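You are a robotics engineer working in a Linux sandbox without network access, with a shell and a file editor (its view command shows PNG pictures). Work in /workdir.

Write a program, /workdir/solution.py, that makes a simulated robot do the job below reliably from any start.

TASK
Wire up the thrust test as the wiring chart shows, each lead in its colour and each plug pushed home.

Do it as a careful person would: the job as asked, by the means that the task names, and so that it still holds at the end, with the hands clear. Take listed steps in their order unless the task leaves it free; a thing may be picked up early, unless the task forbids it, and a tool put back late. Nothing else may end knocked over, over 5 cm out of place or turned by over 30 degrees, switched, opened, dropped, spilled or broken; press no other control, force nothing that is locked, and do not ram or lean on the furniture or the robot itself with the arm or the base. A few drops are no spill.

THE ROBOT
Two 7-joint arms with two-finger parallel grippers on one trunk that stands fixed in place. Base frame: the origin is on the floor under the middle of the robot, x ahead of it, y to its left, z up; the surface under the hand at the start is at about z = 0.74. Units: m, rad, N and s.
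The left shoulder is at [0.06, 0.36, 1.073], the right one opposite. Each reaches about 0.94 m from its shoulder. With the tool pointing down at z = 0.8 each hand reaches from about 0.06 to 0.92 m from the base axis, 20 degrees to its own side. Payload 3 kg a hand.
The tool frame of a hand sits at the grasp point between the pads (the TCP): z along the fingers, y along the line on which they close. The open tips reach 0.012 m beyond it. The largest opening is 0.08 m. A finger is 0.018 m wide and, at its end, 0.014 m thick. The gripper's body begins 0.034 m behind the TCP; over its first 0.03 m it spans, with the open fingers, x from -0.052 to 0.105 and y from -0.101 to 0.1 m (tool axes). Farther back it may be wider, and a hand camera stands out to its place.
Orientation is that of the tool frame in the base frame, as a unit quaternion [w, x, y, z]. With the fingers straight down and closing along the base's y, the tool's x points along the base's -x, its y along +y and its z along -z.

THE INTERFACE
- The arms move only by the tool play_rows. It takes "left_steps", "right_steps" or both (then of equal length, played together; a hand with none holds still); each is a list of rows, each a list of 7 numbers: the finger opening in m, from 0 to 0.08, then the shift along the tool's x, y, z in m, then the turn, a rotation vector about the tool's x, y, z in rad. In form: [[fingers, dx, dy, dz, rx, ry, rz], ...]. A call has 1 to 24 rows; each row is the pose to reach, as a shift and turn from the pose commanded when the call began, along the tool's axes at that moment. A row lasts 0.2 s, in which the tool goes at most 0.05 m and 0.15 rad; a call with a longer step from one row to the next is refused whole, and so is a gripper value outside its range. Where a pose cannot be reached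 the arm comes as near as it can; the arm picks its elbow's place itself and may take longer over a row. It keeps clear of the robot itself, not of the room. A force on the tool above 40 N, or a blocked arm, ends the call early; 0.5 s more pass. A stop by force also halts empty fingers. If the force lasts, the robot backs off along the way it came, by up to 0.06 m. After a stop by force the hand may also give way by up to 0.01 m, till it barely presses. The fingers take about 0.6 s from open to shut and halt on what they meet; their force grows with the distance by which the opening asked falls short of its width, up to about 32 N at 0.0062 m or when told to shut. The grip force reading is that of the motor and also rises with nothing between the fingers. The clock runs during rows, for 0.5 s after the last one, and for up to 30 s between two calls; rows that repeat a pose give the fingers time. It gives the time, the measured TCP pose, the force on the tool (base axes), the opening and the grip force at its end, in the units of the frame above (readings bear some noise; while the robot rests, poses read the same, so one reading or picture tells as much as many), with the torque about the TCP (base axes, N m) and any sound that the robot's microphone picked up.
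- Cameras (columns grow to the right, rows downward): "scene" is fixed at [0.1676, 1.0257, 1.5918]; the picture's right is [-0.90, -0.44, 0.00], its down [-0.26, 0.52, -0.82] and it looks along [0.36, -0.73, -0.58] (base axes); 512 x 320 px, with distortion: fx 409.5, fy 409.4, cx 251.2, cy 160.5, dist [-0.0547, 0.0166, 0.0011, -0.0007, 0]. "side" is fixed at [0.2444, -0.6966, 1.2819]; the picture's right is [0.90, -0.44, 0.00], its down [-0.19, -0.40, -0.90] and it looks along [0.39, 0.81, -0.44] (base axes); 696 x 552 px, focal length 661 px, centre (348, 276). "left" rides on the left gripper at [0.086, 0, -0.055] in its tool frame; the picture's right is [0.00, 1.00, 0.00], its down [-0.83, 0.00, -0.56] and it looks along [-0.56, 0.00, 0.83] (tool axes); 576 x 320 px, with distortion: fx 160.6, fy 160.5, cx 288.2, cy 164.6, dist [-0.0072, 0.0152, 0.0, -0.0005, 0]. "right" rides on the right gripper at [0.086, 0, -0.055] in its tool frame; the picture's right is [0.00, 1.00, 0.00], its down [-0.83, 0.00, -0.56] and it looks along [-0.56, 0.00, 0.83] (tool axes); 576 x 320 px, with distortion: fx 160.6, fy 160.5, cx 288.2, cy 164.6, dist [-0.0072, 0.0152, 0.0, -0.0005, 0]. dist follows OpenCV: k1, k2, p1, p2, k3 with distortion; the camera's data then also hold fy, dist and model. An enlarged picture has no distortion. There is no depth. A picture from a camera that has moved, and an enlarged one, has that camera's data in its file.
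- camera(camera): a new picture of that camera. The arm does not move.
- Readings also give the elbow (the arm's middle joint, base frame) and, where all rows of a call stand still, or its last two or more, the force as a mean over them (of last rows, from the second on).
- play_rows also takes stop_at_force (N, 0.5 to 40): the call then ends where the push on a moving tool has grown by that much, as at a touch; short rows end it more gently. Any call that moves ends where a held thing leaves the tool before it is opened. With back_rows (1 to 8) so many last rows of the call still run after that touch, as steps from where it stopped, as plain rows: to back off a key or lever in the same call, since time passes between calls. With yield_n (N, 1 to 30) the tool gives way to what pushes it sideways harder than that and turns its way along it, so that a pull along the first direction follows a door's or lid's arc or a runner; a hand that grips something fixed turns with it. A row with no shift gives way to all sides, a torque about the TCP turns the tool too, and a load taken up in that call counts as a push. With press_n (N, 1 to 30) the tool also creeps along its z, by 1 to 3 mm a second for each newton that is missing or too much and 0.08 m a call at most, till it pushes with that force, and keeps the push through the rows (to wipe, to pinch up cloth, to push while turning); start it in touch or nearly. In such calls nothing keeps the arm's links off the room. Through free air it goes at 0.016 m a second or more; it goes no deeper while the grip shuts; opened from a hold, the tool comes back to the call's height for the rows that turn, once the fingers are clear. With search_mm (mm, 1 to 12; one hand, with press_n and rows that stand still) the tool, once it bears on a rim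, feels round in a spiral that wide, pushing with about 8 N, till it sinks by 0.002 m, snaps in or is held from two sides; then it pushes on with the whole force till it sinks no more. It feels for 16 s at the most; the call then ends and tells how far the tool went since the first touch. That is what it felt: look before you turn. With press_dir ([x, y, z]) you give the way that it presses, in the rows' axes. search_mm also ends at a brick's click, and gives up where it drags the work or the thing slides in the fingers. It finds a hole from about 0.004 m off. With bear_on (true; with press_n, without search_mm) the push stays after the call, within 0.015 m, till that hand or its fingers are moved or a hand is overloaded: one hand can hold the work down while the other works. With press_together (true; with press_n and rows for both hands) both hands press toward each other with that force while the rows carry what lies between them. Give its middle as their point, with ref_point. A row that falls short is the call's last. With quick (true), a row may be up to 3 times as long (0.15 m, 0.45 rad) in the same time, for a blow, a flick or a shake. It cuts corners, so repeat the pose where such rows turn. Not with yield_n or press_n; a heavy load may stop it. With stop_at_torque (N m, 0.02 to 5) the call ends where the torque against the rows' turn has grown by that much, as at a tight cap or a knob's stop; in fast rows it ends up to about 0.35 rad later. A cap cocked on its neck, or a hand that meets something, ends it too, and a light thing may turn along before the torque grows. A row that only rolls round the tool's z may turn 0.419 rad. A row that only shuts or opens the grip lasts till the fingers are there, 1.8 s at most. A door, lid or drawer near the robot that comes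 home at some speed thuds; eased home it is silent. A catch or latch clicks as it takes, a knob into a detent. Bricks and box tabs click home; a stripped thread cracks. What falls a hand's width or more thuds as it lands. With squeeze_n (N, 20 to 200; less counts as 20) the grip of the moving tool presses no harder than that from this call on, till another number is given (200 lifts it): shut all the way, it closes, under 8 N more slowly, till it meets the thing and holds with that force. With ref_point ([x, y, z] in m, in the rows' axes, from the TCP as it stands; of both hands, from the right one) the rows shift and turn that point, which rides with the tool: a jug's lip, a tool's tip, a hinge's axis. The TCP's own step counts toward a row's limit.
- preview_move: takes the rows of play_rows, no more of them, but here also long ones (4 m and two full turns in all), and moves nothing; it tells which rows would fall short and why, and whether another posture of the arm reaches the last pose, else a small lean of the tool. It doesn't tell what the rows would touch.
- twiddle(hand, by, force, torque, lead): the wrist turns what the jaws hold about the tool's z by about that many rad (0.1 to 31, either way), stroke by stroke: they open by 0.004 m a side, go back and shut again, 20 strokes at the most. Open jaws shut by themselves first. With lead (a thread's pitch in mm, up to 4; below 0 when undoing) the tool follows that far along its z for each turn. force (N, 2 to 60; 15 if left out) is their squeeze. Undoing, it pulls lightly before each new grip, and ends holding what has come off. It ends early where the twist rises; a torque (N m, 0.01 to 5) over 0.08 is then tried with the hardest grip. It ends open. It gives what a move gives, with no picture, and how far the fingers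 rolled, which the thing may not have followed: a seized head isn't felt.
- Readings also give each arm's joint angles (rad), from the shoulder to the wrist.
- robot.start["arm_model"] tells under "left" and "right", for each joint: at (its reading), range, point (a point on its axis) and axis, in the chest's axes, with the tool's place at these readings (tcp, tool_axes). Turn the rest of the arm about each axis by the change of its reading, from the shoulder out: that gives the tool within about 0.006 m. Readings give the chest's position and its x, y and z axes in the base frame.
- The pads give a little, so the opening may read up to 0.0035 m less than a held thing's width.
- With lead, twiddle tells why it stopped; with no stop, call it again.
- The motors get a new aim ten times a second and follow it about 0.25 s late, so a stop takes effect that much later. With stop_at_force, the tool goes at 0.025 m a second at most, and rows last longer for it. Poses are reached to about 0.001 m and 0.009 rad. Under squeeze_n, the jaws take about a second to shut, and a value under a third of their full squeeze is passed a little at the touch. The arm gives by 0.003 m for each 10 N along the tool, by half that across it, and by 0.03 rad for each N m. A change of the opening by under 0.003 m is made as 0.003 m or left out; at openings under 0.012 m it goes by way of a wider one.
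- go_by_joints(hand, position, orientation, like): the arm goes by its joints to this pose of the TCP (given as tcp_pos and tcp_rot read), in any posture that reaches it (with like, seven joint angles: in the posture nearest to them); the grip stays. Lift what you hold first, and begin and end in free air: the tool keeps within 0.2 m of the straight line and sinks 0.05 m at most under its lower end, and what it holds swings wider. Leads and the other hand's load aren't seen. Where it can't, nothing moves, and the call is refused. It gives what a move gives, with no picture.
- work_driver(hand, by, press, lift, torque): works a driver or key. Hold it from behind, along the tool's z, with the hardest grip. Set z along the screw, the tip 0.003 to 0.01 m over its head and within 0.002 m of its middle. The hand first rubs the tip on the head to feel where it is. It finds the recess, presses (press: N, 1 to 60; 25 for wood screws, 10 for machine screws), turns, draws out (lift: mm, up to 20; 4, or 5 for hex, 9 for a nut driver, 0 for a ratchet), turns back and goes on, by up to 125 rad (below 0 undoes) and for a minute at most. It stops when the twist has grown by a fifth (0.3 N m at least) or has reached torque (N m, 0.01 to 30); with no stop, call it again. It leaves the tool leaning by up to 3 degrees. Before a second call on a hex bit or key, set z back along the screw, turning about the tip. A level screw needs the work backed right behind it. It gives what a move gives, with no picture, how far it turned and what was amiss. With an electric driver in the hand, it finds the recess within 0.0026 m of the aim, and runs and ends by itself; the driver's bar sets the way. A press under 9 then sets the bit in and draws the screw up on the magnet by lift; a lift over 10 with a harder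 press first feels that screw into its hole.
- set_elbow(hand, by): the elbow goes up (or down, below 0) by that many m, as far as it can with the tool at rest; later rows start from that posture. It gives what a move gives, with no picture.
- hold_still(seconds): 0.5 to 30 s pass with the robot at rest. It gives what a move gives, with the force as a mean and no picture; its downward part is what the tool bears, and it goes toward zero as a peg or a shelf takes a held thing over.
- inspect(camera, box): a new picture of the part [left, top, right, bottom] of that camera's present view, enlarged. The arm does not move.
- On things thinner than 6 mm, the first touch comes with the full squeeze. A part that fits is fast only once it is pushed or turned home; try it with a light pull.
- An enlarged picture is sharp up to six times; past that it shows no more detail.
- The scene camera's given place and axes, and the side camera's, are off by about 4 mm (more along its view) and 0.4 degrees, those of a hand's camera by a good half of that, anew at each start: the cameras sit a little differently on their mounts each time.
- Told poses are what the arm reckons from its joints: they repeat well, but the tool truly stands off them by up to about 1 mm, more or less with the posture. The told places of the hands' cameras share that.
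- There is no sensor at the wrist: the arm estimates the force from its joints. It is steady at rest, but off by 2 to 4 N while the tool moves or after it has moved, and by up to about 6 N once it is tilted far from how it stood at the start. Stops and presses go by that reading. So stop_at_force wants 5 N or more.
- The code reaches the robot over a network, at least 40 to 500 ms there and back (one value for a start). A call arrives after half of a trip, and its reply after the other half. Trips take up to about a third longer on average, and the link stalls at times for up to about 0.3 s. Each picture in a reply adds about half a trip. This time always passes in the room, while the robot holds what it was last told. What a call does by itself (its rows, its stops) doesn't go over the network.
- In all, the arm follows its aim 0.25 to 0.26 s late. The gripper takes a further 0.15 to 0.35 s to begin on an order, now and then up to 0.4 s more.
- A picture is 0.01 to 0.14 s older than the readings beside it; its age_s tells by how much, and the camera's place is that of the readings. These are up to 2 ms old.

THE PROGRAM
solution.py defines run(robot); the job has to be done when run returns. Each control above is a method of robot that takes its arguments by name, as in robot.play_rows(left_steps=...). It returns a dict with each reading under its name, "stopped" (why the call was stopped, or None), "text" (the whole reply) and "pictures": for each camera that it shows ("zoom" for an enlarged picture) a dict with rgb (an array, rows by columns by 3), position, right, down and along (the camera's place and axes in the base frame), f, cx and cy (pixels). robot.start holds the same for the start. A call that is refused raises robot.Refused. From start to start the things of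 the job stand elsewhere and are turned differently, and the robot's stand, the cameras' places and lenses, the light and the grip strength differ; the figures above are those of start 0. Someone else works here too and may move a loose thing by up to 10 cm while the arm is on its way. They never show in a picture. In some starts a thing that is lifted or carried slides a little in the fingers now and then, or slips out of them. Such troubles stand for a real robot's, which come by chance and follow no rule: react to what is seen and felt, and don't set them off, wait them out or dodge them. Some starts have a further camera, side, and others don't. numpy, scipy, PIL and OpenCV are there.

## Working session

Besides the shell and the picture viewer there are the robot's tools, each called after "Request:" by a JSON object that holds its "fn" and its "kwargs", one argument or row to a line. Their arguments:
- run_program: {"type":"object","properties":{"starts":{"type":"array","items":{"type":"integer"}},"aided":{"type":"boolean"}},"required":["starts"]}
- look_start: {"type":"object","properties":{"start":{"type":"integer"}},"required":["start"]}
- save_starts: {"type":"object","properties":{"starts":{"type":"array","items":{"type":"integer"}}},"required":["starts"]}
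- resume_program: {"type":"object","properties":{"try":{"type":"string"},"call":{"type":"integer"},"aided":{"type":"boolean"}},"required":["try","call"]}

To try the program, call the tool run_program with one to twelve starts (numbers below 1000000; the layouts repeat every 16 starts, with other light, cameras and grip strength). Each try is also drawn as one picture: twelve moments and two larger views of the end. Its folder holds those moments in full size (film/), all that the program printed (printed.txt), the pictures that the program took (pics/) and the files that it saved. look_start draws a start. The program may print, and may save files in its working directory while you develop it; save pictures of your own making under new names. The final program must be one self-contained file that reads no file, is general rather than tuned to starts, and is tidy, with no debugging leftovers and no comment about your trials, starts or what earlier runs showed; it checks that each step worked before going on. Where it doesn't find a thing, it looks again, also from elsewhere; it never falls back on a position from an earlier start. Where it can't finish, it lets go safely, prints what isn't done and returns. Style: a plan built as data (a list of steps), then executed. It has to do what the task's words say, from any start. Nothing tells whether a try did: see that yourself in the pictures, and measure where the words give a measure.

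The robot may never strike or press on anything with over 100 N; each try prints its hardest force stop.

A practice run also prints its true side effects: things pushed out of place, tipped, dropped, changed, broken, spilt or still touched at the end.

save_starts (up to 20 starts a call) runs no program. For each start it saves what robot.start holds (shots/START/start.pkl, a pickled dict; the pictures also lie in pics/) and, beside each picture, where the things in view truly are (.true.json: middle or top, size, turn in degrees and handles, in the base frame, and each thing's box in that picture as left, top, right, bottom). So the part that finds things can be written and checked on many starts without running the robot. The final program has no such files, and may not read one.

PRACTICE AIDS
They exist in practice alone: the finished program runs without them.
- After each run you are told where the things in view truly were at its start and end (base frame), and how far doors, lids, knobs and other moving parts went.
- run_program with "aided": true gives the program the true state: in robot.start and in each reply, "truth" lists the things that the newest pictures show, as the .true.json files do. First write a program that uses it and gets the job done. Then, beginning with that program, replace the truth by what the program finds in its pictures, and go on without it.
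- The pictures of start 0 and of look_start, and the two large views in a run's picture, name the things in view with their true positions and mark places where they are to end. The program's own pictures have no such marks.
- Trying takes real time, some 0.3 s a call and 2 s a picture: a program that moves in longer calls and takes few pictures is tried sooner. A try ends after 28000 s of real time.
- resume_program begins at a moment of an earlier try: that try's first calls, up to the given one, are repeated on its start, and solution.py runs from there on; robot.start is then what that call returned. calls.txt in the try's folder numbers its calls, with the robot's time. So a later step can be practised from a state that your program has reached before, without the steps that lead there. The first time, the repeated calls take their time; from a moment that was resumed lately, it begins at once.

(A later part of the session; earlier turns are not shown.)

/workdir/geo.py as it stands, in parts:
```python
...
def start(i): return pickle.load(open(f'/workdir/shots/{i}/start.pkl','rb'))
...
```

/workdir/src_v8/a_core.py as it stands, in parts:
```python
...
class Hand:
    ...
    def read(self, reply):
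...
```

View /workdir/v/a.png

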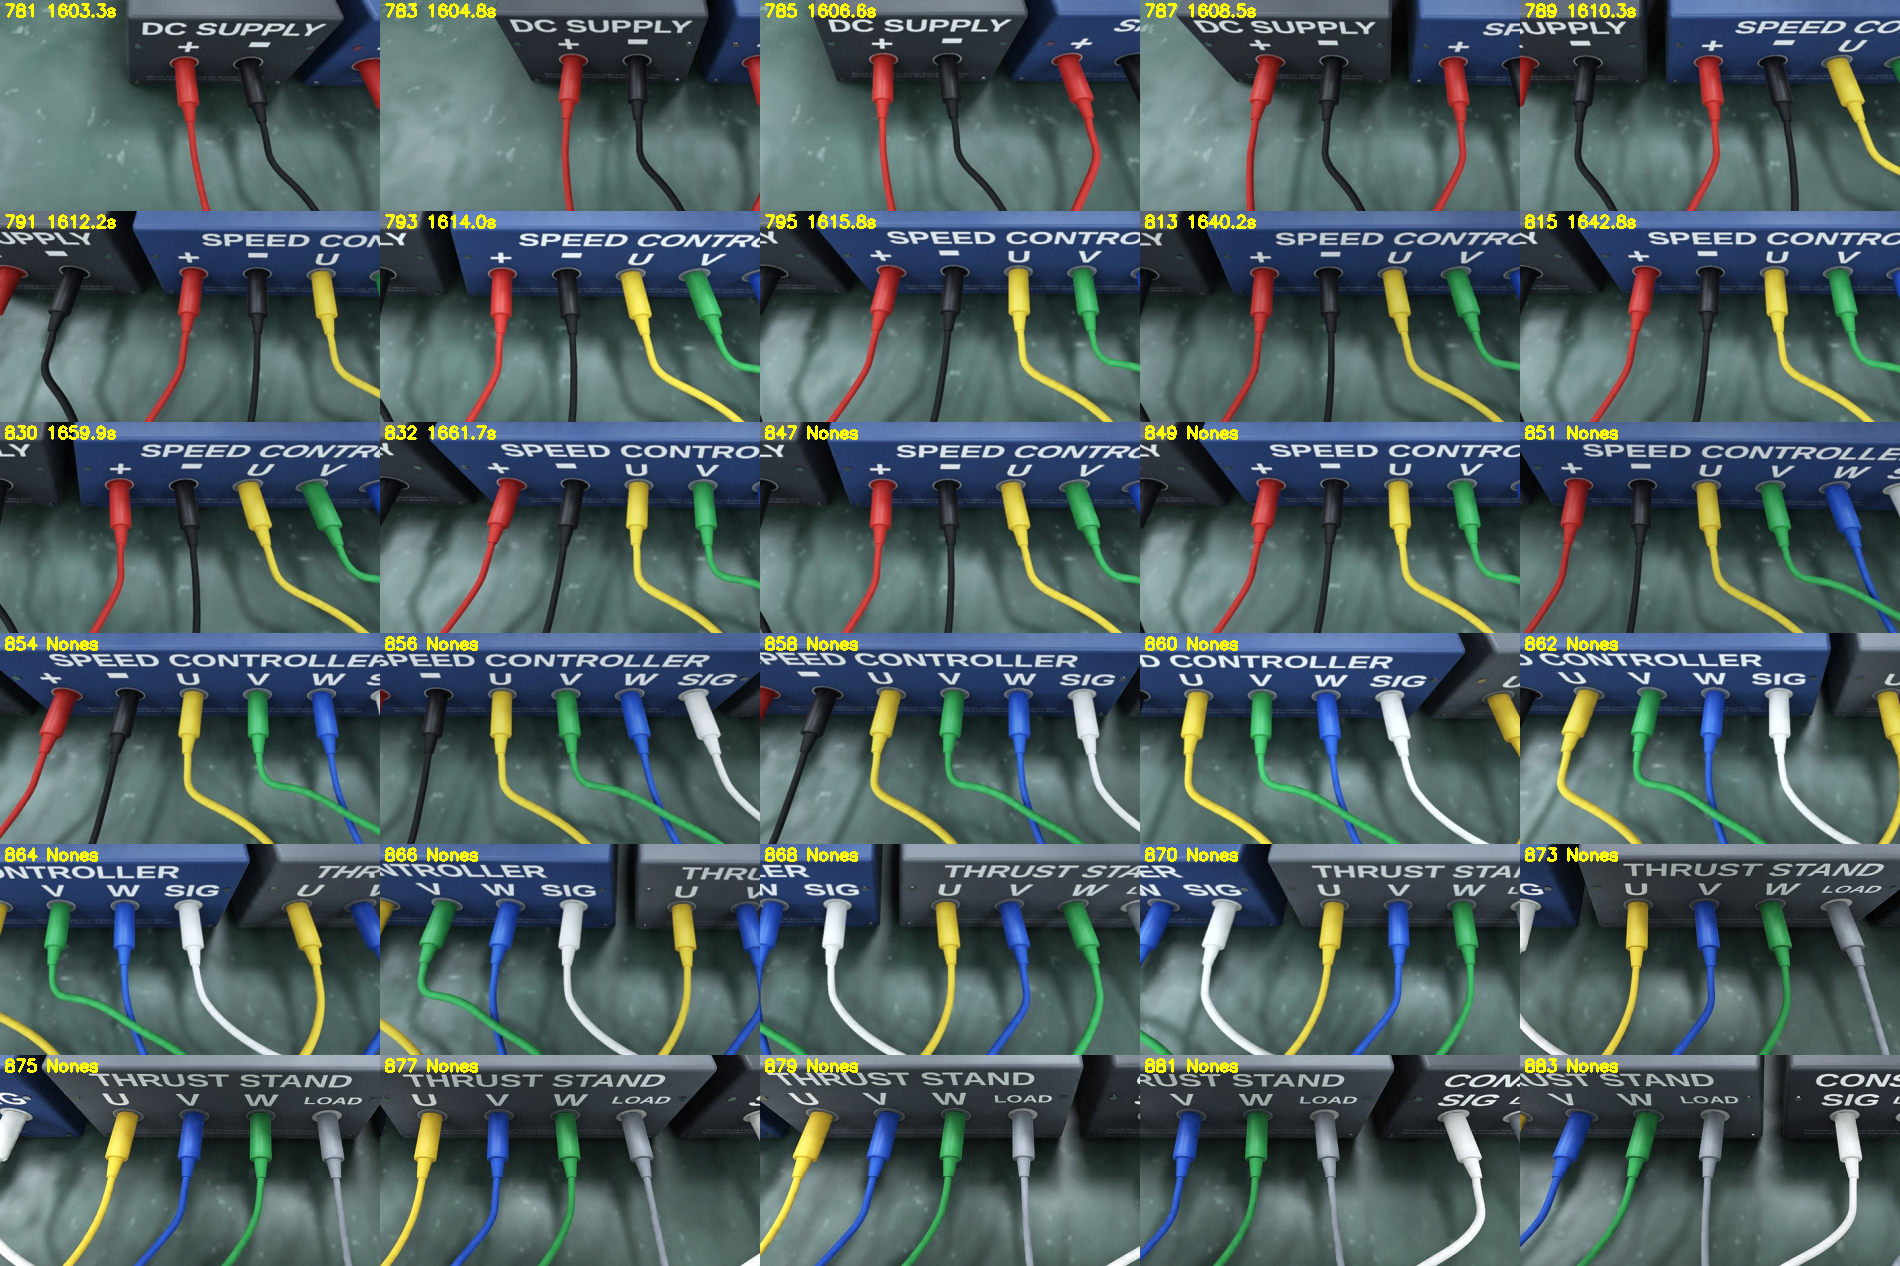

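```bash
cd /workdir && cmp solution.py sol_v8.py && cat > solution.py <<'E'
def run(robot):
    print(robot.start["stopped"])
    print(robot.start["text"][:1500])
E
echo probe in place
```

```text
probe in place
```

Request:
{"fn": "resume_program", "kwargs": {
  "try": "038_start860014",
  "call": 760
}}

```text
start 860014: the program ran to its end; ended at 1566 s after 0 calls; force stops 1, the hardest at 57 N; side effects: rig black lead b is still touched; picture: runs/039_start860014/film.png
truly, at the start (base frame, m): black lead middle [0.568, 0.39, 0.743]; black plug middle [0.633, 0.462, 0.746], turned -57.0 degrees; black plug middle [0.661, 0.418, 0.746], turned -57.0 degrees; green lead middle [0.559, 0.275, 0.742]; green plug middle [0.644, 0.339, 0.746], turned -67.0 degrees; green plug middle [0.665, 0.291, 0.746], turned -67.0 degrees; red lead middle [0.591, 0.163, 0.743]; red plug middle [0.674, 0.215, 0.746], turned -74.0 degrees; red plug middle [0.688, 0.165, 0.746], turned -74.0 degrees; yellow lead middle [0.6, 0.067, 0.742]; yellow plug middle [0.699, 0.095, 0.746], turned -89.0 degrees; yellow plug middle [0.699, 0.043, 0.746], turned -89.0 degrees; white lead middle [0.592, -0.012, 0.742]; white plug middle [0.706, -0.001, 0.746], turned -98.0 degrees; white plug middle [0.699, -0.053, 0.746], turned -98.0 degrees; blue lead middle [0.568, -0.124, 0.743]
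truly, at the end (base frame, m): black lead middle [0.664, 0.315, 0.761]; black plug middle [0.75, 0.383, 0.78], turned -90.0 degrees; black plug middle [0.75, 0.259, 0.779], turned -90.0 degrees; green lead middle [0.676, 0.044, 0.768]; green plug middle [0.75, 0.173, 0.78], turned -90.0 degrees; green plug middle [0.75, -0.072, 0.78], turned -90.0 degrees; red lead middle [0.663, 0.368, 0.762]; red plug middle [0.75, 0.426, 0.78], turned -90.0 degrees; red plug middle [0.75, 0.302, 0.78], turned -90.0 degrees; yellow lead middle [0.672, 0.111, 0.761]; yellow plug middle [0.75, 0.216, 0.78], turned -90.0 degrees; yellow plug middle [0.75, 0.014, 0.78], turned -90.0 degrees; white lead middle [0.672, -0.055, 0.764]; white plug middle [0.748, 0.087, 0.78], turned -90.0 degrees; white plug middle [0.748, -0.199, 0.78], turned -91.0 degrees; blue lead middle [0.668, 0.054, 0.762]
stopped in row 4 (left hand): the force on the tool passed its limit at 57 N (the readings are from after the stop); the commanded pose is now the measured one
clock: 1566.3
left_tcp_pos: [0.7207, 0.2596, 0.7937]
left_tcp_rot: [0.144, 0.0, 0.99, 0.002]
left_ft_force: [0.0, -1.1, 6.2]
left_wrist_torque: [0.19, -0.15, -0.05]
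left_grip_width: 0.0
left_finger_force: 20.0
left_joint angles: [0.183, 0.696, -0.037, 1.934, -0.112, 0.227, 0.265]
left_elbow: [0.322, 0.315, 1.2619]
right_tcp_pos: [0.4201, -0.5003, 1.0503]
right_tcp_rot: [0.0, -0.002, 1.0, 0.0]
right_ft_force: [0.9, -3.5, -1.3]
right_wrist_torque: [0.51, 0.16, 0.05]
right_grip_width: 0.0798
right_finger_force: 0.1
right_joint angles: [-0.37, -0.473, 0.0, 2.606, 0.0, 1.009, -0.374]
right_elbow: [-0.006, -0.334, 1.3919]
left joints allow a turn about the tool's z of: [4.538, -2.618]
chest position: [0.0, 0.0001, 1.0731]
chest axes: [[1.0, 0.0, 0.0001], [0.0, 1.0, 0.0], [-0.0001, 0.0, 1.0]]
stops so far: 1, the hardest at 57 N
stopped in row 4 (left hand): the force on the tool passed its limit at 57 N (the readings are from after the stop); the commanded pose is now the measured one
```

```bash
cd /workdir && cp sol_v8.py solution.py && cmp solution.py sol_v8.py && echo restored
```

```text
restored
```

```bash
cd /workdir && cmp solution.py runs/038_start860014/solution.py && cmp solution.py runs/037_start150000/solution.py && echo "identical to the file of the last 16 tries" && python3 -c "import ast;ast.parse(open('solution.py').read());print('parses')" && grep -n -E "open\(|imread|imwrite|pickle|truth|np\.load|np\.save" solution.py; wc -l solution.py; for d in runs/037_* runs/038_*; do echo "$d: $(tr '\n' ' ' < $d/printed.txt)"; done
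```

```text
identical to the file of the last 16 tries
parses
1753 solution.py
runs/037_start150000: All plugs are home. 
runs/037_start250003: All plugs are home. 
runs/037_start350006: All plugs are home. 
runs/037_start450015: All plugs are home. 
runs/037_start550001: Setback: the hand met something on its way down to the green lead. All plugs are home. 
runs/037_start650010: Setback: the hand met something on its way down to the white lead. Setback: the hand met something on its way down to the white lead. All plugs are home. 
runs/037_start750004: All plugs are home. 
runs/037_start850012: All plugs are home. 
runs/038_start160002: All plugs are home. 
runs/038_start260005: All plugs are home. 
runs/038_start360007: All plugs are home. 
runs/038_start460008: All plugs are home. 
runs/038_start560009: Setback: the white and the grey lead were not told apart. All plugs are home. 
runs/038_start660011: All plugs are home. 
runs/038_start760013: All plugs are home. 
runs/038_start860014: All plugs are home. 
```

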